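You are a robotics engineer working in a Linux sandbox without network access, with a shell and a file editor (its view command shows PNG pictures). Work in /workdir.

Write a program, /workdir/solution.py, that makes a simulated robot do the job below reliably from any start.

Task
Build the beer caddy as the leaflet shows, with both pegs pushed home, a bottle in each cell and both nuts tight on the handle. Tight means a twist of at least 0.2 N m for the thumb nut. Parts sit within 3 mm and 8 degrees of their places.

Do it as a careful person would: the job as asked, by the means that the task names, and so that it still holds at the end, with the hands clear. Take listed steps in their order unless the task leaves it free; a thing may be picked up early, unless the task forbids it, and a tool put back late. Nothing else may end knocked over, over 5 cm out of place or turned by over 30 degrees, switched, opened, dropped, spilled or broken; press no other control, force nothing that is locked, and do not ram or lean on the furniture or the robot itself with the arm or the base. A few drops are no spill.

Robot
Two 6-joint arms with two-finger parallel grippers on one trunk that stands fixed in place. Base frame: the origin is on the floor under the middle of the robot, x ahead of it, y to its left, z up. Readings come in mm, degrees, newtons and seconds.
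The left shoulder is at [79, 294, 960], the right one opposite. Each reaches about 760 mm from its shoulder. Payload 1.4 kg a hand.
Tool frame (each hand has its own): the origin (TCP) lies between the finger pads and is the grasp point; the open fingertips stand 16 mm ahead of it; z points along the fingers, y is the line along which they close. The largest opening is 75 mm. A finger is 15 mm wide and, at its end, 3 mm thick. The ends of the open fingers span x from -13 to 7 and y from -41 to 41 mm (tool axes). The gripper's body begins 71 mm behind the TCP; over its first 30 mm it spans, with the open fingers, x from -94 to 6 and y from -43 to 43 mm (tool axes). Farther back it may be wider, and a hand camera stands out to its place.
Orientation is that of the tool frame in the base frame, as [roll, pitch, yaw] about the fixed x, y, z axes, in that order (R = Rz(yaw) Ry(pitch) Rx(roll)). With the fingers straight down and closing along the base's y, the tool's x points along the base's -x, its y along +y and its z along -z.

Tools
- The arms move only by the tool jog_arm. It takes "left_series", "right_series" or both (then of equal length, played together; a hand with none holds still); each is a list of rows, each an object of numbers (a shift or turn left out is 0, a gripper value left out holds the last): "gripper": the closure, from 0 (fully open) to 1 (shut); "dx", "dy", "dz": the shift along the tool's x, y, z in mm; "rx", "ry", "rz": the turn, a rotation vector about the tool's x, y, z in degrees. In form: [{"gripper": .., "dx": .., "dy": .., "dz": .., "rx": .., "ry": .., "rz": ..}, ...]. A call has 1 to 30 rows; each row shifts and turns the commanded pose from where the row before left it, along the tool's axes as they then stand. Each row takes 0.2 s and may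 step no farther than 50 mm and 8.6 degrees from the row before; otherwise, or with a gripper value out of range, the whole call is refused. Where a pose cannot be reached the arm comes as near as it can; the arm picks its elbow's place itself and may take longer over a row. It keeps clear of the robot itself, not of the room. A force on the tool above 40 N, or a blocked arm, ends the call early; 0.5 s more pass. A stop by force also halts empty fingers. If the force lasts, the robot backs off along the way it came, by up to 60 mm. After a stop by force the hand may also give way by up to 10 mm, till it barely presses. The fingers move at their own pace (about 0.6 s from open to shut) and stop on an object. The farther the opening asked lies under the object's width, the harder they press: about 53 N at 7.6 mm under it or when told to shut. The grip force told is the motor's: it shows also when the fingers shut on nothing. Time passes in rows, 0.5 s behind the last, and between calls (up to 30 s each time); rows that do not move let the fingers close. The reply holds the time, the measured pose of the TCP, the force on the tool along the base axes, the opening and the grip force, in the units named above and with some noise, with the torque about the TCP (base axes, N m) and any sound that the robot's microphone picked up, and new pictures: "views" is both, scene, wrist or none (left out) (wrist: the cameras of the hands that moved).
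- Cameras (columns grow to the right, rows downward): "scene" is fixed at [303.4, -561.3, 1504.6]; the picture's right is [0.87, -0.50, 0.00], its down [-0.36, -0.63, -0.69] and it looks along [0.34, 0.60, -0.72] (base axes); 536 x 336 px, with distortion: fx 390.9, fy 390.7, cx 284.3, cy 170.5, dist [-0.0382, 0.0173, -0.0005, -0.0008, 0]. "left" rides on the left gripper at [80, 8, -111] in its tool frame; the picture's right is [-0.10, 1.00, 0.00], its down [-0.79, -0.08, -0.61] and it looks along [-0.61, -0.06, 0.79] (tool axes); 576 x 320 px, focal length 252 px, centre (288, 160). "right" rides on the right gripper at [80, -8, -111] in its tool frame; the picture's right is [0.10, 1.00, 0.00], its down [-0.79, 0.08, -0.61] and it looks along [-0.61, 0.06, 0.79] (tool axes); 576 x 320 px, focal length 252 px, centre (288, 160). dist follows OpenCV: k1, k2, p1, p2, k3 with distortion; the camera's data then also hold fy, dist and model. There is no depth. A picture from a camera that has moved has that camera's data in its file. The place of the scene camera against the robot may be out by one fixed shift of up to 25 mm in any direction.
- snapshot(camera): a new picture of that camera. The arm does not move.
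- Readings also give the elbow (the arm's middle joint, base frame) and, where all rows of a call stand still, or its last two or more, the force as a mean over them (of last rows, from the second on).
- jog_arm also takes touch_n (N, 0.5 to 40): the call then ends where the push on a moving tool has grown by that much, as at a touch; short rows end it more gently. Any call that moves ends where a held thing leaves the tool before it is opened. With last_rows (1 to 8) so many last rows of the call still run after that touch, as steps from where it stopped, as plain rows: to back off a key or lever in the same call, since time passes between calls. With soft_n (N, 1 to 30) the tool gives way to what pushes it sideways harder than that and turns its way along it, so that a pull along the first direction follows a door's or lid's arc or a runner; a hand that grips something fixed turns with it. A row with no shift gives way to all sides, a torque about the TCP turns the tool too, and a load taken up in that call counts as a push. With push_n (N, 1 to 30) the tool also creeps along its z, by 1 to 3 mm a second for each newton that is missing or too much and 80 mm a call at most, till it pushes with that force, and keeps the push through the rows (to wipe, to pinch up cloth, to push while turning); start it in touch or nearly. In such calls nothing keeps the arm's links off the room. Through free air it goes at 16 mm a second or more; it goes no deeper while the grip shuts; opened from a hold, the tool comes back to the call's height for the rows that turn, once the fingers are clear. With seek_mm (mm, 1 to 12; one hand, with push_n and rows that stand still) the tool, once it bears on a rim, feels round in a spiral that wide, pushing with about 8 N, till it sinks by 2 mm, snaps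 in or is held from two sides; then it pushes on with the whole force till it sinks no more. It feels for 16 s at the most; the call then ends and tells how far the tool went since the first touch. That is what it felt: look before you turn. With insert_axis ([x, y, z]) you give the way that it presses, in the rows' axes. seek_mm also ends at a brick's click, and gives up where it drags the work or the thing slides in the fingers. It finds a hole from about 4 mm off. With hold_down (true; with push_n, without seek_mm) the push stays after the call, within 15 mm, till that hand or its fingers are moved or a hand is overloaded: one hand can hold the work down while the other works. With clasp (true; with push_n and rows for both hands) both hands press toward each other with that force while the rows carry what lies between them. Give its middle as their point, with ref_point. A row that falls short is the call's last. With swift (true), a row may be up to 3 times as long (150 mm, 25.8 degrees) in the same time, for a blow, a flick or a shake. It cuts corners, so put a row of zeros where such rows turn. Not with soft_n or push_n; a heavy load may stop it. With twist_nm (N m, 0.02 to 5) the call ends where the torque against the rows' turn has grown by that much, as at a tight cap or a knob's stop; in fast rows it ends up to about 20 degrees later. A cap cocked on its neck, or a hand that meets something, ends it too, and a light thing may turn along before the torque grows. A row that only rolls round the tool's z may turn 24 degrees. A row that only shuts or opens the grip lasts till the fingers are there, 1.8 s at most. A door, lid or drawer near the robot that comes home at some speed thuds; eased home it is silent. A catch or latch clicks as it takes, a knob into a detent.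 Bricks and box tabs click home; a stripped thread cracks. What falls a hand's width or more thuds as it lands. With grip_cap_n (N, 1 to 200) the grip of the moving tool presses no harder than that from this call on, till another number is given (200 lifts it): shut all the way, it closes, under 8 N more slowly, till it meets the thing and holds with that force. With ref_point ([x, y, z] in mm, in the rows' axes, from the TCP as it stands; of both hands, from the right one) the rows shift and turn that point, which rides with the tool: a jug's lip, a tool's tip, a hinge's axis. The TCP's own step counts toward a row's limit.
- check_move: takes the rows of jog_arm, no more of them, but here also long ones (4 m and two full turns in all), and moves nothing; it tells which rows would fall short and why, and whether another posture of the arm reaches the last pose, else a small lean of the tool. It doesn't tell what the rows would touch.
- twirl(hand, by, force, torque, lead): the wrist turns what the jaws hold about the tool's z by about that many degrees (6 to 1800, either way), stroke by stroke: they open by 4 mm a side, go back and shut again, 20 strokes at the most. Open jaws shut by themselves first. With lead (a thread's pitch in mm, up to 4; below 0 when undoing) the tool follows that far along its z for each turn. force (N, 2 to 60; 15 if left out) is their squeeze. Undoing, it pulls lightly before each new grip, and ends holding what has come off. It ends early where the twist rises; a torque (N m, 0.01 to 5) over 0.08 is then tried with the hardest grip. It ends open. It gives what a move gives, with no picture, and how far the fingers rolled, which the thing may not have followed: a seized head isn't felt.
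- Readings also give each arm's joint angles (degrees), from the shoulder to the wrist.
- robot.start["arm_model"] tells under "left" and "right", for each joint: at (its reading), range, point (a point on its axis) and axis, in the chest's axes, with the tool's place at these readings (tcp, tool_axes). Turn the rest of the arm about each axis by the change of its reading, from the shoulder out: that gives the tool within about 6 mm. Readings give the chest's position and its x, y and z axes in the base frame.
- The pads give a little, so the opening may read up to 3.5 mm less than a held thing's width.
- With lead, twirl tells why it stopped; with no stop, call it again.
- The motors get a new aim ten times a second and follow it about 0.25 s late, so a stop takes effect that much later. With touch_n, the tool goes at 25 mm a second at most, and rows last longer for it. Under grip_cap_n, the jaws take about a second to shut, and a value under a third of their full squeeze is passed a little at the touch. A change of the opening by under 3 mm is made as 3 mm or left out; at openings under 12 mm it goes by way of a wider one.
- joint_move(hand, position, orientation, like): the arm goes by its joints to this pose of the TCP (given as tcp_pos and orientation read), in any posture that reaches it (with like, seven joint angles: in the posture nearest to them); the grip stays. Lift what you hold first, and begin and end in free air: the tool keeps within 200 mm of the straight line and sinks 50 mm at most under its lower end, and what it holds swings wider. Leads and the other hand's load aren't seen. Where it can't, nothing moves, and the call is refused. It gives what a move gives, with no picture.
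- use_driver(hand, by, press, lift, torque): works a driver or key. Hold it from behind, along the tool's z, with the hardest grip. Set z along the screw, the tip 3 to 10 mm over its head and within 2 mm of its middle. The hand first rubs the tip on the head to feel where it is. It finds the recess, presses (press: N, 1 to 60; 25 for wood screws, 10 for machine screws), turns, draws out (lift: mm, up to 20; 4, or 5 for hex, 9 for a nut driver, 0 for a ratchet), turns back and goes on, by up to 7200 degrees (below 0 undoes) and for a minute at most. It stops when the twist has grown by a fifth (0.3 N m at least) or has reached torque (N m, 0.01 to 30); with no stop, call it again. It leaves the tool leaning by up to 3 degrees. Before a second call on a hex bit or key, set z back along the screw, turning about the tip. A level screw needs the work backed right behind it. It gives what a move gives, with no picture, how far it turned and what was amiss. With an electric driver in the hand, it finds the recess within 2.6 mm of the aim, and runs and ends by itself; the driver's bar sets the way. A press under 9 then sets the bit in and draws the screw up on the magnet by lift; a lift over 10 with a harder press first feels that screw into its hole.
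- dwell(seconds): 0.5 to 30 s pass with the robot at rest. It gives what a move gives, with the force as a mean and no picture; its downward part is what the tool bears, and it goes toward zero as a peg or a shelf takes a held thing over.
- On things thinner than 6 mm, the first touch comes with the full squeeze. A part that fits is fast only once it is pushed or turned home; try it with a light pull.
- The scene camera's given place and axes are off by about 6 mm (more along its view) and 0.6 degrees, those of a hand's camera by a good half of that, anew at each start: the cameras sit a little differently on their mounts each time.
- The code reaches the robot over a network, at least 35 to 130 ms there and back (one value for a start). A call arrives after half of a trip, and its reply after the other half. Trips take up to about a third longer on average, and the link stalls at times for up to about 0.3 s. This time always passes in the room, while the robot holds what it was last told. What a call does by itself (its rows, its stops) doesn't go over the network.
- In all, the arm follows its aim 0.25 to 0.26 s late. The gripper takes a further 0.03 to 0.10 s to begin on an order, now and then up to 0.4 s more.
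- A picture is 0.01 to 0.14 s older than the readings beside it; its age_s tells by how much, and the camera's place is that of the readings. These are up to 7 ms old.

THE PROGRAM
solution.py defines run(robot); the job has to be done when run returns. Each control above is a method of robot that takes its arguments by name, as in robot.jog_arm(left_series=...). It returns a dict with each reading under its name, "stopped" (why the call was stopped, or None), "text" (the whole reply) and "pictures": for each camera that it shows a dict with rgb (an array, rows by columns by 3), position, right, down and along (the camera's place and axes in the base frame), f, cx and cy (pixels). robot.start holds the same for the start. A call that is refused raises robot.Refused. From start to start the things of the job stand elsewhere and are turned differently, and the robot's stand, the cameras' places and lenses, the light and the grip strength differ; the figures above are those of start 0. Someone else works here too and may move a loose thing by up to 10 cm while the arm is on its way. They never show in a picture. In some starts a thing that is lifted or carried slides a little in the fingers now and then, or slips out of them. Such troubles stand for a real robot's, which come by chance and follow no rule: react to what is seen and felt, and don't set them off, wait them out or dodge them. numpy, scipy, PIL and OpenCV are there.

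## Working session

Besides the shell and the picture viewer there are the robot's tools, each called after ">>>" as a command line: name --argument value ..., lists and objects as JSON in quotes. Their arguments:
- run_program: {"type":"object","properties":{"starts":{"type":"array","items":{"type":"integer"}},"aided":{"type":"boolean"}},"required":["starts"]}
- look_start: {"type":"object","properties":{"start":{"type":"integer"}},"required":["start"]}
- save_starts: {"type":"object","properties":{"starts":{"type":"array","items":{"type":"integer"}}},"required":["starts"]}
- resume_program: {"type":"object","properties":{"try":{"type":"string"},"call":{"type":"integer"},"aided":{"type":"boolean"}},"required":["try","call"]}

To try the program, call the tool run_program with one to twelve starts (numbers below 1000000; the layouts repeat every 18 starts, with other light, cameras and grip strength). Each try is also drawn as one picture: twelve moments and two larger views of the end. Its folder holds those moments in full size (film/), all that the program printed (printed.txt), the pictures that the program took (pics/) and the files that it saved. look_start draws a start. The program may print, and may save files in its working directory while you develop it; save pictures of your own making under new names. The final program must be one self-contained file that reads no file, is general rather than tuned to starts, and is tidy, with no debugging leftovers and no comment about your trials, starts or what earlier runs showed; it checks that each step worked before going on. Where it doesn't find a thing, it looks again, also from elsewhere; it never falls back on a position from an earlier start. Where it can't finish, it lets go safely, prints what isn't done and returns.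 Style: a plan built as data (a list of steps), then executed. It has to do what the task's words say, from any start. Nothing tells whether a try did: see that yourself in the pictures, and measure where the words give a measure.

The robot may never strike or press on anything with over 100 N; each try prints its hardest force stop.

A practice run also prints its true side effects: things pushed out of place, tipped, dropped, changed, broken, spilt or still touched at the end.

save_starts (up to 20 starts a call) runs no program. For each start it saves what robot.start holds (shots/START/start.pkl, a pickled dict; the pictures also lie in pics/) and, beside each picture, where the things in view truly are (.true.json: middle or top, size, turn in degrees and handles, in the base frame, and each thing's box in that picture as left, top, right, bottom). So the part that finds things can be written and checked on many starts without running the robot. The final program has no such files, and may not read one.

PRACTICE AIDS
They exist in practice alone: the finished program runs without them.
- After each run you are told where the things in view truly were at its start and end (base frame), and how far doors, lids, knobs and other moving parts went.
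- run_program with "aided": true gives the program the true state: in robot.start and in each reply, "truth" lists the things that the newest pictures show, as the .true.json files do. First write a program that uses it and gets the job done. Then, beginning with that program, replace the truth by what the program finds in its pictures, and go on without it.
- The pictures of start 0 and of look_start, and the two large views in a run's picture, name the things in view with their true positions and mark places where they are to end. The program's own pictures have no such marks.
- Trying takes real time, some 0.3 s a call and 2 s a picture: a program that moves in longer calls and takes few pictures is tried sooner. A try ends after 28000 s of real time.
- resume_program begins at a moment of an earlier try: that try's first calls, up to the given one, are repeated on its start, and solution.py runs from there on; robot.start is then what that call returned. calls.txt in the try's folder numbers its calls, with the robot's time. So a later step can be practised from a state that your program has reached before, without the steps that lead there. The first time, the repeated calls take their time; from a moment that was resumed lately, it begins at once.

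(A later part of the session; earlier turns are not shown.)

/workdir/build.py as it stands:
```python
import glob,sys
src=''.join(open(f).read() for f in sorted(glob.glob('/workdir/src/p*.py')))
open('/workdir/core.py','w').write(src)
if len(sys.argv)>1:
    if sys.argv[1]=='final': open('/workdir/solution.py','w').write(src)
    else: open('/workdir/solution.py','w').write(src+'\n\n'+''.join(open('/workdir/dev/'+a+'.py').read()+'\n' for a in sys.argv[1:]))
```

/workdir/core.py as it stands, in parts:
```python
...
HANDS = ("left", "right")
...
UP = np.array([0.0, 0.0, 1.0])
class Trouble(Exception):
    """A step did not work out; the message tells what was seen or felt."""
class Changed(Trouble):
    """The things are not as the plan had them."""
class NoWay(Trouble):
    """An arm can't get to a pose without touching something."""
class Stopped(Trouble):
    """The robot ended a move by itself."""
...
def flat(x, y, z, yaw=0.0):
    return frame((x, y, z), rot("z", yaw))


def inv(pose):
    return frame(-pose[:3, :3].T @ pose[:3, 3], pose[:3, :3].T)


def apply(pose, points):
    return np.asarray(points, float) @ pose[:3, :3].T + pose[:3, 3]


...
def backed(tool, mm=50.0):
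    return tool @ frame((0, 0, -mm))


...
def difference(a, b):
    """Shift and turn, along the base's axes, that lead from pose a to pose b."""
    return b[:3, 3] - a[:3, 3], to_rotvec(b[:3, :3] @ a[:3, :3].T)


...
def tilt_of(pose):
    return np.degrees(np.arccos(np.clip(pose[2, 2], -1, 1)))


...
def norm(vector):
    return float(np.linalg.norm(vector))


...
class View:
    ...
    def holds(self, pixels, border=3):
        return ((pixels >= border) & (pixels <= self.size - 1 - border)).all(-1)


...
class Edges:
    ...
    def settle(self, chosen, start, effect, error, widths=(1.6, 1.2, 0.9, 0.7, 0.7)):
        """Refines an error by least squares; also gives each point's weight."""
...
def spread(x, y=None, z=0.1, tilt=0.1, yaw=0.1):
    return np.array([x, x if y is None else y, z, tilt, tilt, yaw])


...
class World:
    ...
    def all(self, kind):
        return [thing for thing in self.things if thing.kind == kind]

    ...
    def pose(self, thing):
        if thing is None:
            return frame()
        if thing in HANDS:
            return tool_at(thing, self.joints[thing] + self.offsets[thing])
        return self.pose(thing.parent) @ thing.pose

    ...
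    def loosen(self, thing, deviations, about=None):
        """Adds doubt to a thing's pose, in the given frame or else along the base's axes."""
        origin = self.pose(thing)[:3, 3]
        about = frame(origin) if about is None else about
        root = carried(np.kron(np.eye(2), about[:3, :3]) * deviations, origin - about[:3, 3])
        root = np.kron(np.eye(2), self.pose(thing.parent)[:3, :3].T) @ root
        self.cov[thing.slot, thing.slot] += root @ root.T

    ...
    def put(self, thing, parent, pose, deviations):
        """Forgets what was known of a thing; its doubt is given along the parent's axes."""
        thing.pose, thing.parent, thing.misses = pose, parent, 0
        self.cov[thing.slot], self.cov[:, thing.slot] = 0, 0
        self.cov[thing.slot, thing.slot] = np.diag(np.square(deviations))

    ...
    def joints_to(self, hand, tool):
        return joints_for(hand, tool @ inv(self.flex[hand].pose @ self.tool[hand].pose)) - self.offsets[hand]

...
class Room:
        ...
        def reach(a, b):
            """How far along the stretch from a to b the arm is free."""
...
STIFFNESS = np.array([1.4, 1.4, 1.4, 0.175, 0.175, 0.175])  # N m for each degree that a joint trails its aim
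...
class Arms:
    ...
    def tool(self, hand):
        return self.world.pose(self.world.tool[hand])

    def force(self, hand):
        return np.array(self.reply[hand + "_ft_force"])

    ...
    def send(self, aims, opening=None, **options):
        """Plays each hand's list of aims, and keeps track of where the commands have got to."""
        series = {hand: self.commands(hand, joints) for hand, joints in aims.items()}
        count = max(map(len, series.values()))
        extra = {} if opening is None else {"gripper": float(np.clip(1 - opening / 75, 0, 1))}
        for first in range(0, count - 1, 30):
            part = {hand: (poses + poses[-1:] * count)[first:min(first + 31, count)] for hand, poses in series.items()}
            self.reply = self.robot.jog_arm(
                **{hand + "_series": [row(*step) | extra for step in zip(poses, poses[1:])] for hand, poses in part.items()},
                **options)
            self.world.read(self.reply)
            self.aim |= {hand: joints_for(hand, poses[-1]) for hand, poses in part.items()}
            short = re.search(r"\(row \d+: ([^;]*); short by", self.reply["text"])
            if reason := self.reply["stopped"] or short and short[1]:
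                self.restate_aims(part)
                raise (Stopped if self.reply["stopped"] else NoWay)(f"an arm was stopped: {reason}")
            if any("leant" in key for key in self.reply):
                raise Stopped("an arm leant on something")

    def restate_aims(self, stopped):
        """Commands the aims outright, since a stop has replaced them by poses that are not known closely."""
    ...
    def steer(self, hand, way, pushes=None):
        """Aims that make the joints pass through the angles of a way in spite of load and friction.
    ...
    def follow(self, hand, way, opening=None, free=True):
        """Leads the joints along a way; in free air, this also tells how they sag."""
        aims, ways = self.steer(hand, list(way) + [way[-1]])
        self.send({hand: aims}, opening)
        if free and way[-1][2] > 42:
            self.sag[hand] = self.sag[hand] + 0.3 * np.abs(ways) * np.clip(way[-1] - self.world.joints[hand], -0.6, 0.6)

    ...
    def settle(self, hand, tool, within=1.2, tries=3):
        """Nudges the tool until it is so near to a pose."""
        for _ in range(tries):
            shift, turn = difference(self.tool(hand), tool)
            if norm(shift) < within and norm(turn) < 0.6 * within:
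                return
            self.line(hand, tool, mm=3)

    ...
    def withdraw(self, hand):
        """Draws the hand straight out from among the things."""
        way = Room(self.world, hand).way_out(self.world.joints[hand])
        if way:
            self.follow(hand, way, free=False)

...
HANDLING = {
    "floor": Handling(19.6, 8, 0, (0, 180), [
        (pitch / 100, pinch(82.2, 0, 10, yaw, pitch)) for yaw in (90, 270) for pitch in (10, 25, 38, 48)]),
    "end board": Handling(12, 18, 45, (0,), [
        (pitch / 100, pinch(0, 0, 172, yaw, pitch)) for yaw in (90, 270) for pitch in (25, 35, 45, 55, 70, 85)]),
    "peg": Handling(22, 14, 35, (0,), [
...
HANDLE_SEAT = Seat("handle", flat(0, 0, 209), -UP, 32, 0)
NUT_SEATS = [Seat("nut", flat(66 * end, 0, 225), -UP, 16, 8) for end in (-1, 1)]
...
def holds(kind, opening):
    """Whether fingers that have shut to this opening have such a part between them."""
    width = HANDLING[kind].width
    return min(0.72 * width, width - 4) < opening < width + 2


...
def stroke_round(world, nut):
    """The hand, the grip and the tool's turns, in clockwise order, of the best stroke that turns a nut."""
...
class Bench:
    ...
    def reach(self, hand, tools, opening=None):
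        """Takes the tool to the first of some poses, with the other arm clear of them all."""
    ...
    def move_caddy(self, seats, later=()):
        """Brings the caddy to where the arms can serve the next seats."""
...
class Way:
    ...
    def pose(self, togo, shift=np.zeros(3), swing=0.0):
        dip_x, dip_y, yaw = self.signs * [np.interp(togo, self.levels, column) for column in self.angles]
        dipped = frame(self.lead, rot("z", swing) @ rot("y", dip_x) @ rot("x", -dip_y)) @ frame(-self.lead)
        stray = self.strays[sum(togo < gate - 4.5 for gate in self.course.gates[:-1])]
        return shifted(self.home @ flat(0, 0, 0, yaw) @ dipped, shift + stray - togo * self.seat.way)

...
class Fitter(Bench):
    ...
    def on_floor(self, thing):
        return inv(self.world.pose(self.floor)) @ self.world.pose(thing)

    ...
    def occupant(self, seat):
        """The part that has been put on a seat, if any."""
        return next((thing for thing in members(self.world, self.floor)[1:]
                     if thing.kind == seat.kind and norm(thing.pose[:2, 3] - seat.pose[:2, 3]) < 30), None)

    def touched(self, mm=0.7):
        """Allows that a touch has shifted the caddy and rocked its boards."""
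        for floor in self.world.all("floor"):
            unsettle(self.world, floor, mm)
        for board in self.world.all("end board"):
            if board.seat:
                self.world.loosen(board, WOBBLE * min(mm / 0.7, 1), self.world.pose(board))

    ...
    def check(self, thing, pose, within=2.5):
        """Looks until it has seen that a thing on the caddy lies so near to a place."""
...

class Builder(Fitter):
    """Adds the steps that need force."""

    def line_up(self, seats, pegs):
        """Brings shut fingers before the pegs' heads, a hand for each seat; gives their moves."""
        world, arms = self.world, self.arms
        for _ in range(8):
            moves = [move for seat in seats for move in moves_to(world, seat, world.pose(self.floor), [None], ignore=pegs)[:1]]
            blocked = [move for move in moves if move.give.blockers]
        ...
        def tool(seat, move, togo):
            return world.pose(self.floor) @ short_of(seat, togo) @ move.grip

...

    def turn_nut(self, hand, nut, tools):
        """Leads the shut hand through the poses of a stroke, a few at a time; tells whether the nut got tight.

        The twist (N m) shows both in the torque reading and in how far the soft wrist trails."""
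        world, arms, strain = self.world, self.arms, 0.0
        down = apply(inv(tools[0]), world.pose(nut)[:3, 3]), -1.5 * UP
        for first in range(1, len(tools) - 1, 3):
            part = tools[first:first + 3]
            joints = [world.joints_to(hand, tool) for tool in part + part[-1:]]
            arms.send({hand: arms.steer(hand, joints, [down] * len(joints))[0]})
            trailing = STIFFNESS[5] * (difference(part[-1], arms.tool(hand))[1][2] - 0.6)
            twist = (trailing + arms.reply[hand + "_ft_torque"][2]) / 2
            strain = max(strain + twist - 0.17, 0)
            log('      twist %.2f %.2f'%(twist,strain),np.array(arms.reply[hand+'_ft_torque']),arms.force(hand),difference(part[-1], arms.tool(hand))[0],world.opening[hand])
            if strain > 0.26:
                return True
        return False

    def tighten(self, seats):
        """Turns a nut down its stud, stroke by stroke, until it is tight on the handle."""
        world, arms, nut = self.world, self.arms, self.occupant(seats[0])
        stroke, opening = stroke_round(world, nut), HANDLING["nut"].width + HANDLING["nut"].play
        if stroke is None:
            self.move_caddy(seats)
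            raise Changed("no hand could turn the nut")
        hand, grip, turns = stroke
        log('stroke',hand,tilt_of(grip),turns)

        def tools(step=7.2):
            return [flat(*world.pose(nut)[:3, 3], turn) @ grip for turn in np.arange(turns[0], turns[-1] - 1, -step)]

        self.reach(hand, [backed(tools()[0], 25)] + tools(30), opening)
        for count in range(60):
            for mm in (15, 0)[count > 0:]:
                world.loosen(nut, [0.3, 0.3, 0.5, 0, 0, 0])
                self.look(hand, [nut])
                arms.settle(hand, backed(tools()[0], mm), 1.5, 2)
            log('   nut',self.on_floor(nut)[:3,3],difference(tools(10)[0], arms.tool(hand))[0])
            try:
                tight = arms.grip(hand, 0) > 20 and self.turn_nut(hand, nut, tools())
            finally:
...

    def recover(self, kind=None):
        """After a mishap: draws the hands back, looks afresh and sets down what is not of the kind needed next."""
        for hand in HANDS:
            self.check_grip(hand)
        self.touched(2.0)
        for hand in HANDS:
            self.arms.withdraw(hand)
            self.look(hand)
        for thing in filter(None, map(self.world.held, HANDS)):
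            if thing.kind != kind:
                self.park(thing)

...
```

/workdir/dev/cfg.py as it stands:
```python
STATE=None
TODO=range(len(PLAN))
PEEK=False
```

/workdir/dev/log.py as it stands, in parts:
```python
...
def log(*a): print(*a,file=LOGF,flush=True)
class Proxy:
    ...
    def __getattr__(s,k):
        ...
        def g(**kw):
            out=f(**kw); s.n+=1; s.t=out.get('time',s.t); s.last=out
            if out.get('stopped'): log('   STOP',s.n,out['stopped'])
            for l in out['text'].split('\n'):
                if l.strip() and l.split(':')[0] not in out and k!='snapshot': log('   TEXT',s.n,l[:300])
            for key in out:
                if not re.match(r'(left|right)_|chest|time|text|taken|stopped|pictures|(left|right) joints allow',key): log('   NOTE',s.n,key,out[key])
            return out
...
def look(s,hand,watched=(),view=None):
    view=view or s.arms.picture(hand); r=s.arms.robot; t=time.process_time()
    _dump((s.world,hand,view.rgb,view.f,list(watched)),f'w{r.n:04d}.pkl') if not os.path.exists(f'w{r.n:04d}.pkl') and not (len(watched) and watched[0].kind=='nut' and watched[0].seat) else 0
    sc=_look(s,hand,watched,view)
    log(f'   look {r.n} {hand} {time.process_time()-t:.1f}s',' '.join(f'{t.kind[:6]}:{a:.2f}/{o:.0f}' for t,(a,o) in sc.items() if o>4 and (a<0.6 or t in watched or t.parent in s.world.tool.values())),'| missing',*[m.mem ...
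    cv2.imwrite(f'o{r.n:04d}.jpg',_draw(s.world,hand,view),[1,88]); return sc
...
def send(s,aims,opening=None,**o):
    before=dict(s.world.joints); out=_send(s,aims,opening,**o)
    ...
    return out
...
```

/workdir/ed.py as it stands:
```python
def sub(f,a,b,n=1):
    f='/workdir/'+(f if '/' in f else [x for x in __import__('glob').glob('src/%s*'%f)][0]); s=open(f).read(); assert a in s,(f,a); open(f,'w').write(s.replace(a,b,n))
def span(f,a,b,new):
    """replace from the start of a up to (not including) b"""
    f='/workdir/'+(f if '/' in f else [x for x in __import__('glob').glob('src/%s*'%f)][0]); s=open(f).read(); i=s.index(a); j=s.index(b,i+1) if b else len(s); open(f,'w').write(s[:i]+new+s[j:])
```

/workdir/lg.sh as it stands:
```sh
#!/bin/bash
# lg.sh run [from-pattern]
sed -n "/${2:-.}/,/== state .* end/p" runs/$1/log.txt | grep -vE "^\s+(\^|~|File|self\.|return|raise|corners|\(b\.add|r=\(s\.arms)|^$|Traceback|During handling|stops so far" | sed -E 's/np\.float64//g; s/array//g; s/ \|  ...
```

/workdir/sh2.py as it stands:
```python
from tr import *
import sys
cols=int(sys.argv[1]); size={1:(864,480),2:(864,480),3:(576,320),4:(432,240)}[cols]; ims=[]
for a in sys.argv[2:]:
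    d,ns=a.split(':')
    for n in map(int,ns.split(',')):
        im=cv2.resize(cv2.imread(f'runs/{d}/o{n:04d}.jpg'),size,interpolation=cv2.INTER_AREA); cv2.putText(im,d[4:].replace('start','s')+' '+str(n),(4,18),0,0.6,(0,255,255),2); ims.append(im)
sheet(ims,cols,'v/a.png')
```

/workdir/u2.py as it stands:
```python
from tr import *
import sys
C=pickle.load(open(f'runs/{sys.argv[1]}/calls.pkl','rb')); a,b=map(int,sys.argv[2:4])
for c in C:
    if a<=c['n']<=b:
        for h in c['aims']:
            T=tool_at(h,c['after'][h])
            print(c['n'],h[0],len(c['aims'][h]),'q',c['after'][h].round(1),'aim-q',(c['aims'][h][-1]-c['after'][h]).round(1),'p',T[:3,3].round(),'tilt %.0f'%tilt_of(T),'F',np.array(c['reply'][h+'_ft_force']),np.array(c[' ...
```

```bash
cd /workdir && for r in 14 9; do echo "=== $r"; W=150 ./lg.sh 034_start$r "step 16 True" | grep -v "^ move" | grep -B4 -A1 "STOP" | grep -v "TROUBLE\|^--\|^==" | cut -c1-100 | sed 's/; the comm.*//' | head -44; done
```

```text
=== 14
 twist 0.13 0.00 [-0.01 -0.06 0.14] [-0.5 -0.4 0.5] [-1.62 1.11 0.39] 23.8
 twist 0.27 0.10 [-0.1 0.09 0.28] [-0.1 -2.3 0.5] [-1.63 1.68 0.59] 24.1
 look 960 right 0.1s slat:0.47/5 handle:0.58/43 nut:0.53/26
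 nut [-68.61 -0.3 226.51] [ 0.62 0.13 -0.09]
 STOP 963 stopped in row 4 (right hand): the held thing left the tool
stroke right 155.0 [100, 90, 80, 70, 60, 50, 40, 30, 20, 10, 0, -10, -20, -30]
 look 971 right 0.1s slat:0.37/6 handle:0.60/40 nut:0.48/23
 look 973 right 0.1s slat:0.39/7 nut:0.42/30
 nut [-68.88 -0.06 227.28] [ 0.06 -0.1 -0.65]
 STOP 976 stopped in row 4 (right hand): the held thing left the tool
stroke right 145.0 [100, 90, 80, 70, 60, 50, 40, 30, 20, 10, 0, -10, -20, -30]
 look 984 right 0.1s slat:0.43/4 handle:0.55/45 nut:0.45/25
 look 986 right 0.1s slat:0.58/5 handle:0.53/46 nut:0.56/21
 nut [-68.53 -0.23 226.72] [-0.76 0.21 0.9 ]
 STOP 989 stopped in row 4 (right hand): the held thing left the tool
stroke right 155.0 [100, 90, 80, 70, 60, 50, 40, 30, 20, 10, 0, -10, -20, -30]
 look 997 right 0.1s slat:0.35/6 handle:0.59/42 nut:0.51/23
 look 999 right 0.1s slat:0.32/7 nut:0.51/24
 nut [-68.44 -0.18 226.97] [-0.39 0.37 1.27]
 STOP 1002 stopped in row 4 (right hand): the held thing left the tool
stroke right 145.0 [100, 90, 80, 70, 60, 50, 40, 30, 20, 10, 0, -10, -20, -30]
 look 1010 right 0.1s handle:0.60/44 nut:0.55/20
 look 1013 right 0.1s slat:0.54/5 nut:0.57/24
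 nut [-68.65 -0.4 226.69] [0.1 0.88 0.24]
 STOP 1016 stopped in row 4 (right hand): the held thing left the tool
 look 1024 right 0.1s slat:0.36/6 nut:0.52/23
 look 1027 right 0.1s slat:0.39/6 nut:0.52/24
 nut [-68.31 -0.43 226.96] [ 0.14 -0.19 0.51]
 twist 0.42 0.25 [ 0.01 -0.07 0.45] [ 2.6 -0.3 2. ] [-0.43 -0.73 -0.51] 24.1
 STOP 1031 stopped in row 4 (right hand): the held thing left the tool
stroke right 145.0 [100, 90, 80, 70, 60, 50, 40, 30, 20, 10, 0, -10, -20, -30]
 look 1039 right 0.1s handle:0.57/43 nut:0.56/20
 look 1041 right 0.1s nut:0.56/23
 nut [-67.76 -0.67 226.41] [-0.06 -0.6 -0.69]
 STOP 1044 stopped in row 4 (right hand): the held thing left the tool
stroke right 155.0 [100, 90, 80, 70, 60, 50, 40, 30, 20, 10, 0, -10, -20, -30]
 look 1052 right 0.1s slat:0.38/6 nut:0.53/23
 look 1054 right 0.1s slat:0.60/17 slat:0.38/6 nut:0.55/24
 nut [-67.92 -0.3 226.67] [ 0.49 -1.1 0.24]
 STOP 1058 stopped in row 4 (right hand): the held thing left the tool
=== 9
 twist 0.03 0.00 [-0.16 0. 0.06] [-2. -0.2 -0.5] [ 0.76 -0.94 0.69] 23.8
 twist -0.01 0.00 [-0.08 0.03 -0.03] [-2.1 1.3 0.2] [ 0.98 -0.99 0.72] 23.8
 look 870 left 0.1s nut:0.72/31
 nut [-67.01 -0.06 227.46] [0.48 0.75 0.29]
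 STOP 873 stopped in row 4 (left hand): the held thing left the tool
 twist 0.03 0.00 [-0.15 -0.03 0.11] [-1.4 0.4 -0.6] [ 1.56 -1.23 -1.3 ] 23.9
 twist 0.01 0.00 [-0.13 0.02 0.06] [-2.5 1.1 -0.1] [ 0.63 -0.65 -1.39] 23.9
 look 924 left 0.1s nut:0.79/28
 nut [-66.43 -0.75 225.79] [0.13 1.6 0.17]
 STOP 928 stopped in row 4 (left hand): the held thing left the tool
 STOP 929 stopped (left hand): the held thing left the tool
 twist 0.21 0.15 [0. 0.06 0.21] [-2.3 0.2 0.9] [ 0.63 2.11 -2.86] 23.4
 look 960 left 0.1s nut:0.77/26
 nut [-66.14 -0.42 225.92] [-0.53 -0.47 -3.68]
 twist 0.13 0.00 [-0.05 -0.02 0.2 ] [ 1.1 -1.2 1.8] [-1.47 0.44 -3.61] 23.5
 STOP 965 stopped in row 4 (left hand): the held thing left the tool
 look 973 left 0.1s nut:0.82/25
 look 976 left 0.0s nut:0.79/25
 nut [-66.08 -0.48 226.03] [-0.18 -0.77 1.09]
 twist 0.23 0.06 [-0.04 0.03 0.15] [ 1.5 -1. 3.1] [-0.12 0.14 0.93] 24.1
 STOP 981 stopped in row 3 (left hand): the held thing left the tool
 twist 0.04 0.00 [-0.08 0.09 0.03] [-1. 1.7 0.8] [ 1.43 1.44 -1.75] 23.9
 twist 0.02 0.00 [-0.05 0.07 0.06] [-0.9 0.6 -0.3] [ 2.08 1.95 -1.74] 23.9
 look 1083 left 0.1s bottle:0.50/15 nut:0.75/36
 nut [ 66.51 0.26 230.01] [-0.58 -0.22 1.25]
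 STOP 1087 stopped in row 3 (left hand): the held thing left the tool
 twist 0.02 0.00 [-0.07 0.31 0.03] [1.2 0.2 1.5] [-0.49 -0.25 0.07] 23.9
 twist 0.03 0.00 [-0.02 0.24 0.08] [-0.7 1.5 0.5] [0.38 0.52 0. ] 23.9
 look 1160 left 0.1s bottle:0.50/5 bottle:0.26/14 nut:0.62/34
 nut [ 65.69 0.8 228.17] [-0.19 -0.39 0.89]
 STOP 1162 stopped in row 3 (left hand): the held thing left the tool
stroke left 145.0 [20, 10, 0, -10, -20, -30, -40, -50, -60, -70, -80, -90]
 look 1217 left 0.1s bottle:0.55/11 nut:0.83/24
 look 1220 left 0.0s nut:0.82/25
 nut [-66.36 0.59 225.94] [ 0.82 -0.48 2.28]
 STOP 1224 stopped in row 4 (left hand): the held thing left the tool
stroke left 145.0 [20, 10, 0, -10, -20, -30, -40, -50, -60, -70, -80, -90]
 look 1232 left 0.1s nut:0.80/24
 look 1235 left 0.1s nut:0.81/26
 nut [-66.09 -0.11 225.8 ] [ 2.31 -2.2 3.35]
 STOP 1239 stopped in row 4 (left hand): the held thing left the tool
 look 1247 left 0.1s nut:0.83/24
 look 1250 left 0.1s nut:0.84/24
 nut [-65.92 0.17 225.95] [-0.13 0.09 -1.83]
```

```bash
cd /workdir && sed -n '955,968p' runs/034_start14/calls.txt; ls runs/034_start14/s*.pkl | tail -12 | tr '\n' ' '; python u2.py 034_start14 952 962 | cut -c1-200; grep -n "TEXT\|NOTE" runs/034_start14/log.txt | head; ls dev; python sh2.py 2 034_start14:960,971,973,1027
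```

```text
955 1622.0 s jog_arm
956 1623.3 s jog_arm
957 1624.8 s jog_arm
958 1625.9 s jog_arm
959 1630.1 s jog_arm
960 1630.2 s snapshot
961 1631.3 s jog_arm
962 1632.5 s jog_arm
963 1633.8 s jog_arm
964 1634.6 s joint_move
965 1635.4 s joint_move
966 1636.6 s jog_arm
967 1636.7 s snapshot
968 1638.5 s jog_arm
runs/034_start14/s0707.pkl runs/034_start14/s0739.pkl runs/034_start14/s0770.pkl runs/034_start14/s0966.pkl runs/034_start14/s0979.pkl runs/034_start14/s0992.pkl runs/034_start14/s1005.pkl runs/034_start14/s1019.pkl runs/034_start14/s1034.pkl runs/034_start14/s1047.pkl runs/034_start14/s1061.pkl runs/034_start14/s1070.pkl 952 r 4 q [ 23.6  10.6  94.2  55.3  63.  -44.4] aim-q [ 0.5 -0.2  1.3 -1.4  1.3  1.1] p [ 381. -107.  982.] tilt 147 F [ 1.5 -0.1  2.6] [ 0.06 -0.11  0.02] 23.8
953 r 4 q [ 27.3   4.5 102.2  44.3  75.5 -20. ] aim-q [ 0.4  0.   1.1 -0.9  0.8  0.6] p [ 378. -106.  981.] tilt 148 F [0.7 0.3 0.1] [ 0.05 -0.12  0.03] 23.8
954 r 4 q [ 32.    2.6 104.6  41.   90.5   2. ] aim-q [ 0.3 -0.1  1.3 -1.   0.5  0.4] p [ 376. -102.  981.] tilt 148 F [0.2 0.1 2.8] [-0.05 -0.05  0.01] 23.8
955 r 4 q [ 36.8   4.2 102.5  43.9 105.4  23.4] aim-q [0.3 1.4 0.1 0.7 0.4 0.8] p [375. -99. 982.] tilt 147 F [-1.  -0.8  0.6] [-0.01  0.05  0.05] 23.8
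956 r 4 q [ 40.4   9.9  94.8  54.5 117.4  46.4] aim-q [0.3 1.5 0.1 0.4 0.4 1.4] p [376. -95. 985.] tilt 146 F [-0.5 -0.4  0.5] [-0.01 -0.06  0.14] 23.8
957 r 4 q [ 42.6  19.2  81.8  71.5 125.   71.6] aim-q [ 0.1  1.4  0.3  0.1 -0.   2.5] p [378. -91. 988.] tilt 144 F [-0.1 -2.3  0.5] [-0.1   0.09  0.28] 24.1
958 r 2 q [ 42.6  19.3  81.8  71.5 125.   73.4] aim-q [ 0.1  1.4  0.2  0.1 -0.   0.7] p [379. -90. 987.] tilt 144 F [-1.1 -0.7  0. ] [ 0.03 -0.02  0.  ] 42.9
959 r 18 q [ 21.9  19.6  81.4  72.7  56.6 -69.9] aim-q [-0.1  1.4 -0.5 -0.4 -0.5 -0.4] p [ 383. -109.  985.] tilt 146 F [-1.4 -0.1 -0.6] [-0.03 -0.02 -0.03] 42.9
961 r 2 q [ 21.7  20.3  80.6  72.8  56.6 -69.8] aim-q [-0.2  0.6  0.6 -1.9 -0.1  0.4] p [ 386. -108.  984.] tilt 146 F [-2.7  0.  -0.3] [-0.01 -0.02  0.02] 42.9
962 r 2 q [ 21.7  20.2  80.7  72.5  56.4 -69.7] aim-q [-0.1  0.6  0.5 -1.6 -0.   0.3] p [ 387. -108.  985.] tilt 146 F [-0.5  0.4 -0.5] [ 0.03 -0.04  0.01] 24.1
cfg.py
e1.py
e2.py
e3.py
e4.py
e5.py
e6.py
e7.py
fine.py
log.py
x1.py
```

```bash
cd /workdir && python - <<'E'
from ed import *
sub('dev/log.py',"""log('   STOP',s.n,out['stopped'])""","""log('   STOP',s.n,out['stopped'].split(';')[0],*[(h[0],out[h+'_gripper_width'],out[h+'_finger_force'],out[h+'_tcp_pos'],out[h+'_ft_force'],out[h+'_ft_torque']) for h in HANDS if h in out['stopped']])""")
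E
cat > dev/x2.py <<'E'
def turn_nut(self,hand,nut,tools):
    world,arms=self.world,self.arms
    down = apply(inv(tools[0]), world.pose(nut)[:3, 3]), -1.5 * UP
    log('gripped',arms.reply[hand+'_gripper_width'],arms.reply[hand+'_finger_force'],arms.reply[hand+'_tcp_pos'])
    MODE.append(0)
    n=(3,1,1,3)[len(MODE)-1]
    for first in range(1,10,n):
        part=tools[first:first+n]
        joints=[world.joints_to(hand,t) for t in part+part[-1:]]
        try: arms.send({hand: arms.steer(hand, joints, [down] * len(joints))[0]})
        except Stopped:
            log(arms.reply['text']); self.look(hand); break
        r=arms.reply
        log('  n',n,r[hand+'_gripper_width'],r[hand+'_finger_force'],r[hand+'_tcp_pos'],r[hand+'_ft_force'],r[hand+'_ft_torque'],difference(part[-1], arms.tool(hand)))
    if len(MODE)>=4: raise SystemError
    return False
MODE=[]
Builder.turn_nut=turn_nut
E
printf 'STATE="/workdir/runs/034_start14/s0966.pkl"\nTODO=[17]\nPEEK=False\n' > dev/cfg.py; python build.py log cfg x2 e2
```

```text
(no output)
```

>>> resume_program --try "034_start14" --call 966

```text
start 14: the program ran to its end; ended at 1723 s after 73 calls; force stops 0; side effects: none; picture: runs/035_start14/film.png
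truly, at the start (base frame, mm): caddy floor middle [536.0, 63.0, 752.0], turned -110.0 degrees; end board middle [545.0, 322.0, 862.0], turned -90.0 degrees; locking peg middle [476.0, -199.0, 749.0], turned -106.0 degrees; side slat middle [310.0, 270.0, 780.0], turned -90.0 degrees; end board middle [545.0, 258.0, 862.0], turned 90.0 degrees; locking peg middle [380.0, -136.0, 749.0], turned -92.0 degrees; side slat middle [362.0, 270.0, 780.0], turned -90.0 degrees; notched divider middle [365.0, -255.0, 780.0], turned 0.0 degrees; forked divider middle [414.0, 270.0, 776.0], turned -90.0 degrees; handle bar middle [343.0, 32.0, 748.0], turned 98.0 degrees; stubby bottle middle [586.0, -159.0, 824.0], turned -157.0 degrees; stubby bottle middle [298.0, -171.0, 824.0], turned 51.0 degrees; stubby bottle middle [426.0, -311.0, 824.0], turned -85.0 degrees; stubby bottle middle [685.0, -241.0, 824.0], turned -65.0 degrees; thumb nut middle [547.0, -281.0, 747.0], turned -154.0 degrees; thumb nut middle [502.0, -297.0, 747.0], turned 173.0 degrees
truly, at the end (base frame, mm): caddy floor middle [360.0, -27.0, 752.0], turned 112.0 degrees; end board middle [385.0, -88.0, 862.0], turned 112.0 degrees; side slat middle [300.0, -50.0, 800.0], turned -68.0 degrees; end board middle [335.0, 35.0, 862.0], turned -68.0 degrees; locking peg middle [328.0, 52.0, 754.0], turned -152.0 degrees; side slat middle [419.0, -2.0, 800.0], turned -68.0 degrees; notched divider middle [360.0, -27.0, 792.0], turned 22.0 degrees; forked divider middle [359.0, -27.0, 796.0], turned -65.0 degrees; handle bar middle [360.0, -27.0, 957.0], turned 112.0 degrees; stubby bottle middle [375.0, 11.0, 848.0], turned -90.0 degrees; stubby bottle middle [402.0, -44.0, 848.0], turned 41.0 degrees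; stubby bottle middle [342.0, -69.0, 848.0], turned -111.0 degrees; stubby bottle middle [318.0, -12.0, 848.0], turned -11.0 degrees; thumb nut middle [335.0, 35.0, 978.0], turned -25.0 degrees; thumb nut middle [385.0, -88.0, 972.0], turned 176.0 degrees; white hose middle [335.0, -446.0, 744.0]
17: an arm was stopped: stopped in row 4 (right hand): the held thing left the tool; the commanded pose is now the measured one
17: an arm was stopped: stopped in row 2 (right hand): the held thing left the tool; the commanded pose is now the measured one
17: an arm was stopped: stopped in row 2 (right hand): the held thing left the tool; the commanded pose is now the measured one
17: an arm was stopped: stopped in row 4 (right hand): the held thing left the tool; the commanded pose is now the measured one
CRASH IndexError('tuple index out of range')
real 87 cpu 6
```

```bash
cd /workdir && grep -v "look \|^ *move \|_elbow\|joint angles\|chest\|^left_\|^$" runs/035_start14/log.txt | head -70 | cut -c1-220
```

```text
stroke right 155.0 [100, 90, 80, 70, 60, 50, 40, 30, 20, 10, 0, -10, -20, -30]
   nut [-68.17  -0.43 226.62] [ 0.46 -0.63 -0.13]
gripped 24.1 49.9 [384.9, -107.0, 987.1]
   STOP 973 stopped in row 4 (right hand): the held thing left the tool ('l', 44.1, 0.1, [342.9, 124.3, 958.9], [1.9, -0.3, 0.6], [-0.05, 0.02, -0.01]) ('r', 0.0, 38.3, [379.4, -117.2, 983.9], [1.8, -2.6, 1.7], [-0.02, -
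TROUBLE 17 NoWay('an arm was stopped: stopped in row 4 (right hand): the held thing left the tool; the commanded pose is now the measured one') tighten>turn_nut>send>send
== state 976 t=1651.0 trouble 17
recover nut
stroke right 155.0 [100, 90, 80, 70, 60, 50, 40, 30, 20, 10, 0, -10, -20, -30]
   nut [-68.3   -0.23 226.76] [-0.44 -0.48 -0.94]
gripped 23.8 50.3 [385.6, -107.7, 986.7]
  n 1 23.8 49.5 [384.8, -108.9, 986.2] [1.0, 0.5, 1.9] [0.03, -0.04, 0.21] (array([-0.2 , -1.74, -1.11]), array([-0.02, -0.03,  1.64]))
  n 1 24.1 50.1 [383.7, -108.0, 985.6] [1.8, -1.5, 1.2] [-0.02, -0.22, 0.41] (array([-0.5 , -0.91, -1.26]), array([-0.18, -0.62,  2.87]))
  n 1 24.1 49.1 [382.4, -107.6, 985.4] [1.9, -0.6, 1.9] [-0.05, -0.15, 0.5] (array([-0.91, -0.72, -1.19]), array([-0.69, -0.73,  3.22]))
  n 1 22.9 49.8 [379.9, -108.4, 985.1] [0.2, 0.3, 2.0] [0.03, 0.02, 0.12] (array([-2.29, -2.12, -1.32]), array([-0.58,  0.33,  0.76]))
  n 1 22.6 50.1 [378.3, -108.9, 985.0] [1.5, -0.4, 1.6] [0.03, 0.04, 0.19] (array([-3.03, -3.15, -1.26]), array([-0.67,  0.44,  1.49]))
   STOP 992 stopped in row 2 (right hand): the held thing left the tool ('l', 44.1, 0.1, [342.4, 124.1, 958.7], [0.0, 0.1, 0.4], [0.01, 0.0, -0.03]) ('r', 0.0, 34.2, [372.8, -112.8, 983.6], [1.4, -0.8, 1.8], [-0.03, 0.06
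TROUBLE 17 NoWay('an arm was stopped: stopped in row 2 (right hand): the held thing left the tool; the commanded pose is now the measured one') tighten>turn_nut>send>send
== state 995 t=1671.4 trouble 17
recover nut
stroke right 155.0 [100, 90, 80, 70, 60, 50, 40, 30, 20, 10, 0, -10, -20, -30]
   nut [-66.7   -0.56 225.63] [-0.29  0.72  0.56]
gripped 24.4 49.8 [386.1, -105.8, 985.5]
  n 1 24.1 50.0 [384.8, -107.2, 985.4] [2.4, -0.7, 3.6] [0.06, 0.11, 0.38] (array([-0.7 , -0.96, -0.74]), array([-0.26, -0.19,  1.24]))
  n 1 23.8 49.8 [383.7, -108.0, 985.1] [1.0, -0.1, 2.0] [0.04, -0.1, 0.21] (array([-0.69, -1.94, -0.78]), array([-0.54, -0.05,  1.84]))
  n 1 24.1 50.1 [383.1, -107.1, 984.4] [2.0, -0.6, 1.7] [-0.01, -0.13, 0.43] (array([-0.38, -1.29, -1.03]), array([-0.53, -0.59,  3.08]))
  n 1 23.2 49.7 [380.6, -107.7, 984.2] [0.4, -0.9, 0.6] [-0.03, -0.02, 0.16] (array([-1.67, -2.51, -1.04]), array([-0.53,  0.17,  1.18]))
  n 1 22.9 50.2 [378.8, -108.3, 984.1] [0.6, -1.2, 2.7] [0.02, 0.06, 0.28] (array([-2.51, -3.7 , -1.  ]), array([-0.87,  0.24,  1.32]))
   STOP 1011 stopped in row 2 (right hand): the held thing left the tool ('l', 44.1, 0.2, [342.6, 124.2, 958.9], [0.3, -0.7, -0.1], [0.01, -0.02, 0.0]) ('r', 0.0, 36.3, [372.3, -111.7, 984.0], [-0.7, 0.0, 1.1], [0.01, 0.
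TROUBLE 17 NoWay('an arm was stopped: stopped in row 2 (right hand): the held thing left the tool; the commanded pose is now the measured one') tighten>turn_nut>send>send
== state 1014 t=1693.5 trouble 17
recover None
stroke right 155.0 [100, 90, 80, 70, 60, 50, 40, 30, 20, 10, 0, -10, -20, -30]
   nut [-66.15  -0.91 225.11] [-0.15 -0.84  0.18]
gripped 24.4 50.6 [385.9, -105.1, 986.3]
  n 3 22.9 50.0 [381.6, -108.7, 985.6] [2.3, -0.4, 2.0] [-0.04, 0.07, 0.0] (array([-1.44, -4.72,  0.44]), array([-0.85,  0.06,  0.03]))
   STOP 1025 stopped in row 4 (right hand): the held thing left the tool ('l', 44.1, 0.0, [342.5, 124.0, 959.1], [0.4, 0.0, -0.1], [0.01, 0.04, 0.0]) ('r', 0.0, 34.4, [373.7, -113.1, 983.6], [-0.7, -3.1, 0.5], [-0.01, 0.
TROUBLE 17 NoWay('an arm was stopped: stopped in row 4 (right hand): the held thing left the tool; the commanded pose is now the measured one') tighten>turn_nut>send>send
== state 1028 t=1710.0 trouble 17
recover nut
stroke right 155.0 [100, 90, 80, 70, 60, 50, 40, 30, 20, 10, 0, -10, -20, -30]
   nut [-66.22  -0.74 225.33] [-0.77 -0.92 -0.03]
gripped 24.4 50.3 [385.5, -105.6, 986.5]
TROUBLE 17 IndexError('tuple index out of range') tighten>turn_nut
== state 1039 t=1723.4 trouble 17
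Traceback (most recent call last):
  File "solution.py", line 2698, in run
    if not b.carry_out(PLAN[i],seats_from(i)): print('GAVE UP at',i); break
           ~~~~~~~~~~~^^^^^^^^^^^^^^^^^^^^^^^
  File "solution.py", line 2658, in carry_out
    ok=_carry(s,step._replace(action=action,title='%d'%i),seats); save(s,'step %d %s'%(i,ok)); return ok
  File "solution.py", line 2506, in carry_out
    step.action(self, seats)
    ~~~~~~~~~~~^^^^^^^^^^^^^
  File "solution.py", line 2655, in action
    try: step.action(b,seats)
         ~~~~~~~~~~~^^^^^^^^^
  File "solution.py", line 2478, in tighten
    tight = arms.grip(hand, 0) > 20 and self.turn_nut(hand, nut, tools())
                                        ~~~~~~~~~~~~~^^^^^^^^^^^^^^^^^^^^
  File "solution.py", line 2676, in turn_nut
    n=(3,1,1,3)[len(MODE)-1]
      ~~~~~~~~~^^^^^^^^^^^^^
IndexError: tuple index out of range
== state 1039 t=1723.4 end
slat rack [353.2 281.7 740.2] 2.3 0.2
slat [305.2 -41.7 763.9] -65.7 0.5
slat [422.7  11.9 764. ] -65.9 0.5
forked divider [363.8 -14.6 763.3] -65.9 0.9
board rack [535.5 307.4 740.8] 2.5 0.4
end board [335.9  44.2 744.4] -65.4 0.4
```

```bash
cd /workdir && cat > /tmp/e.py <<'E'
from ed import *
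sub('p7','''            if reason := self.reply["stopped"] or short and short[1]:
                self.restate_aims(part)
                raise (Stopped if self.reply["stopped"] else NoWay)(f"an arm was stopped: {reason}")
''','''            if (reason := self.reply["stopped"]) or short:
                self.restate_aims(part)
                raise Stopped(reason.split(";")[0]) if reason else NoWay(short[1])
''')
span('pb','    def turn_nut(','    def recover(','''    def turn_nut(self, hand, nut, tools):
        """Leads the shut hand through the poses of a stroke, a few at a time; yields the twist (N m) each time.

        It shows both in the torque reading and in how far the soft wrist trails. The pads soon roll
        off a tight nut, so a stroke begins with single poses and ends once they have."""
        world, arms = self.world, self.arms
        down = apply(inv(tools[0]), world.pose(nut)[:3, 3]), -1.5 * UP
        for part in np.split(tools, [1, 2, 3, *range(4, len(tools) - 1, 3)])[1:]:
            if not holds("nut", world.opening[hand]):
                return
            joints = [world.joints_to(hand, tool) for tool in [*part, part[-1]]]
            try:
                arms.send({hand: arms.steer(hand, joints, [down] * len(joints))[0]})
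            except Stopped:
                return
            trailing = STIFFNESS[5] * (difference(part[-1], arms.tool(hand))[1][2] - 0.6)
            log('      twist %.2f %.2f'%(trailing,arms.reply[hand + "_ft_torque"][2]),arms.force(hand),difference(part[-1], arms.tool(hand))[0],world.opening[hand])
            yield (trailing + arms.reply[hand + "_ft_torque"][2]) / 2

    def tighten(self, seats):
        """Turns a nut down its stud, stroke by stroke, until it is tight on the handle."""
        world, arms, nut = self.world, self.arms, self.occupant(seats[0])
        stroke, opening = stroke_round(world, nut), HANDLING["nut"].width + HANDLING["nut"].play
        if stroke is None:
            self.move_caddy(seats)
            raise Changed("no hand could turn the nut")
        hand, grip, turns = stroke
        hole = world.all("handle")[0].pose @ inv(HANDLE_SEAT.pose)
        hole = min((apply(hole, seat.pose[:3, 3]) for seat in NUT_SEATS), key=lambda place: norm(place - nut.pose[:3, 3]))
        world.put(nut, self.floor, flat(*hole[:2], nut.pose[2, 3]), spread(0.3, z=1.0, tilt=0.5))
        log('stroke',hand,tilt_of(grip),turns)

        def tools(step=7.2):
            return [flat(*world.pose(nut)[:3, 3], turn) @ grip for turn in np.arange(turns[0], turns[-1] - 1, -step)]

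        self.reach(hand, [backed(tools()[0], 25)] + tools(30), opening)
        surplus = 0.0
        for count in range(60):
            for mm in (15, 0)[count > 0:]:
                world.loosen(nut, [0, 0, 0.5, 0, 0, 0])
                self.look(hand, [nut])
                arms.settle(hand, backed(tools()[0], mm), 1.5, 2)
            log('   nut',self.on_floor(nut)[:3,3],difference(tools(10)[0], arms.tool(hand))[0])
            arms.grip(hand, 0)
            for twist in self.turn_nut(hand, nut, tools()):
                surplus += max(twist - TIGHT, 0)
                if surplus > TIGHT:
                    break
            arms.grip(hand, opening)
            self.touched(0.3)
            if surplus > TIGHT:
                arms.withdraw(hand)
                return self.check(nut, seats[0].pose, 3.0)
            reached = np.argmin([norm(difference(tool, arms.tool(hand))[1]) for tool in tools(8)])
            arms.follow(hand, [world.joints_to(hand, tool) for tool in tools(8)[reached::-1]], free=False)
        raise Trouble("the nut does not get tight")

''')
sub('pb','''class Builder(Fitter):''','''TIGHT = 0.2  # N m; a nut counts as tight once the twists read on it exceed this by as much again in all


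class Builder(Fitter):''')
E
python /tmp/e.py; for r in 13 21; do W=150 ./lg.sh 034_start$r "fit ('.*', 'notched" | sed '/TROUBLE/q' | grep -v "move " | tail -22 | cut -c1-120; done
```

```text
 press 421 rows 9 goal 30.9 f 0.5 -> togo 30.0 off [-0.5 -0.3 0. ] turn [ 0.1 0.3 -0.2] F [0.1 0.3 0.5]
 press 422 rows 9 goal 10.0 f 0.5 -> togo 9.9 off [-0.5 -0.9 0. ] turn [-0.1 -0.1 -0.1] F [-0.1 0.3 0.8]
 press 423 rows 4 goal 4.0 f 0.5 -> togo 7.7 off [-0.7 -0.2 0. ] turn [-0. 2.7 0. ] F [-0.7 -0.6 2.6]
 press 424 rows 22 goal 5.7 f 1.3 -> togo 8.1 off [-0.8 -0.2 0. ] turn [-0.1 0.5 0.1] F [0.8 0.8 0. ]
 press 425 rows 22 goal 6.1 f 1.6 -> togo 7.8 off [-0.2 -1.1 0. ] turn [-0.3 0.1 -0.2] F [0.7 1.4 1.8]
 press 426 rows 22 goal 5.8 f 1.9 -> togo 6.3 off [ 0.8 -1.1 0. ] turn [-0.1 0.4 -0.4] F [0.3 1.6 1.1]
 press 427 rows 22 goal 4.3 f 2.2 -> togo -0.0 off [ 1.5 -1.7 0. ] turn [-1. -4.7 0.1] F [2.8 1.5 0. ]
 look 428 right 0.2s floor:0.60/38 notche:0.76/21
[428 824s] leave ('right', 'notched divider')
 look 432 left 0.1s peg:0.54/13
 check notched divider left 0.00 0 [0. 0. 0.]
 look 433 right 0.1s notche:0.09/34
 check notched divider right 0.09 34 [0. 0. 0.]
 look 435 left 0.2s peg:0.43/21 notche:0.74/5
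 check notched divider left 0.74 5 [-0.09 -0.03 2.99]
 look 437 right 0.1s peg:0.47/31 notche:0.12/34
 check notched divider right 0.12 34 [-0.08 -0.03 2.96]
 look 439 left 0.1s peg:0.33/23 notche:0.39/11
 check notched divider left 0.39 11 [-0.08 -0.03 2.99]
 look 441 right 0.1s peg:0.36/10 notche:0.13/40
 check notched divider right 0.13 40 [-0.08 -0.03 2.96]
TROUBLE 8 Changed('the notched divider is not seen at its place') add>check
 press 394 rows 8 goal 52.0 f 0.5 -> togo 50.6 off [-1.8 0.7 0. ] turn [ 0.2 0.7 -0.1] F [-1. -1.5 -0.6]
 press 395 rows 9 goal 30.6 f 0.5 -> togo 29.2 off [-0.9 0.2 0. ] turn [-0. 0.2 -0.2] F [-1.4 -0.6 0.3]
 press 396 rows 9 goal 9.2 f 0.5 -> togo 8.6 off [-1.9 -0.4 0. ] turn [-0. 0.2 -0.1] F [-0.2 -0.3 0.5]
 press 397 rows 6 goal -1.5 f 0.5 -> togo 7.3 off [-0.3 -0.3 0. ] turn [ 0.8 7. -0.2] F [-1.1 -1.4 6.1]
 press 398 rows 22 goal 5.3 f 1.3 -> togo 7.7 off [-2. -0.3 0. ] turn [ 0.4 1.6 -0.3] F [2.9 0.7 1.3]
 press 399 rows 22 goal 5.7 f 1.6 -> togo 7.6 off [-0.8 -0.6 0. ] turn [-0. 0.7 0.2] F [-0.1 -0.2 0.9]
 press 400 rows 22 goal 5.6 f 1.9 -> togo 0.4 off [1.6 0.2 0. ] turn [-0.8 -6.6 -0. ] F [ 3. 1.6 -1.8]
 look 401 right 0.2s notche:0.84/19
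[401 755s] leave ('right', 'notched divider')
 look 405 left 0.1s peg:0.54/14 nut:0.57/7
 check notched divider left 0.00 0 [0. 0. 0.]
 look 406 right 0.1s peg:0.43/12 notche:0.11/39
 check notched divider right 0.11 39 [0. 0. 0.]
 look 408 left 0.2s peg:0.52/19 notche:0.77/6
 check notched divider left 0.77 6 [0.01 0.01 0.7 ]
 look 410 right 0.1s notche:0.36/54
 check notched divider right 0.36 54 [0.01 0.01 0.71]
 look 412 left 0.1s peg:0.35/21 notche:0.31/39
 check notched divider left 0.31 39 [0.01 0.01 0.73]
 look 414 right 0.2s peg:0.51/32 notche:0.17/40 bottle:0.12/5
 check notched divider right 0.17 40 [0.01 0.01 0.72]
TROUBLE 8 Changed('the notched divider is not seen at its place') add>check
```

```bash
cd /workdir && wc -l src/*.py && cat res.sh && cat build.py && ls runs | tail -20
```

```text
   198 src/p1_geometry.py
   207 src/p2_shapes.py
   211 src/p3_sight.py
   236 src/p4_world.py
   237 src/p5_finding.py
   290 src/p6_planning.py
   162 src/p7_motion.py
   310 src/p8_handling.py
   271 src/p9_bench.py
   226 src/pa_fitting.py
   180 src/pb_finishing.py
    34 src/pc_plan.py
  2562 total
#!/bin/bash
# res.sh state.pkl|- "[todo]" [peek] [driver]
S="\"/workdir/$1\""; [ "$1" = - ] && S=None
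printf 'STATE=%s\nTODO=%s\nPEEK=%s\n' "$S" "$2" "${3:-False}" > dev/cfg.py; python build.py log cfg ${4:-e2}
import glob,sys
src=''.join(open(f).read() for f in sorted(glob.glob('/workdir/src/p*.py')))
open('/workdir/core.py','w').write(src)
if len(sys.argv)>1:
    if sys.argv[1]=='final': open('/workdir/solution.py','w').write(src)
    else: open('/workdir/solution.py','w').write(src+'\n\n'+''.join(open('/workdir/dev/'+a+'.py').read()+'\n' for a in sys.argv[1:]))
032_start4
032_start5
032_start6
032_start7
032_start8
033_start6
033_start9
034_start0
034_start10
034_start11
034_start12
034_start13
034_start14
034_start15
034_start16
034_start17
034_start21
034_start6
034_start9
035_start14
```

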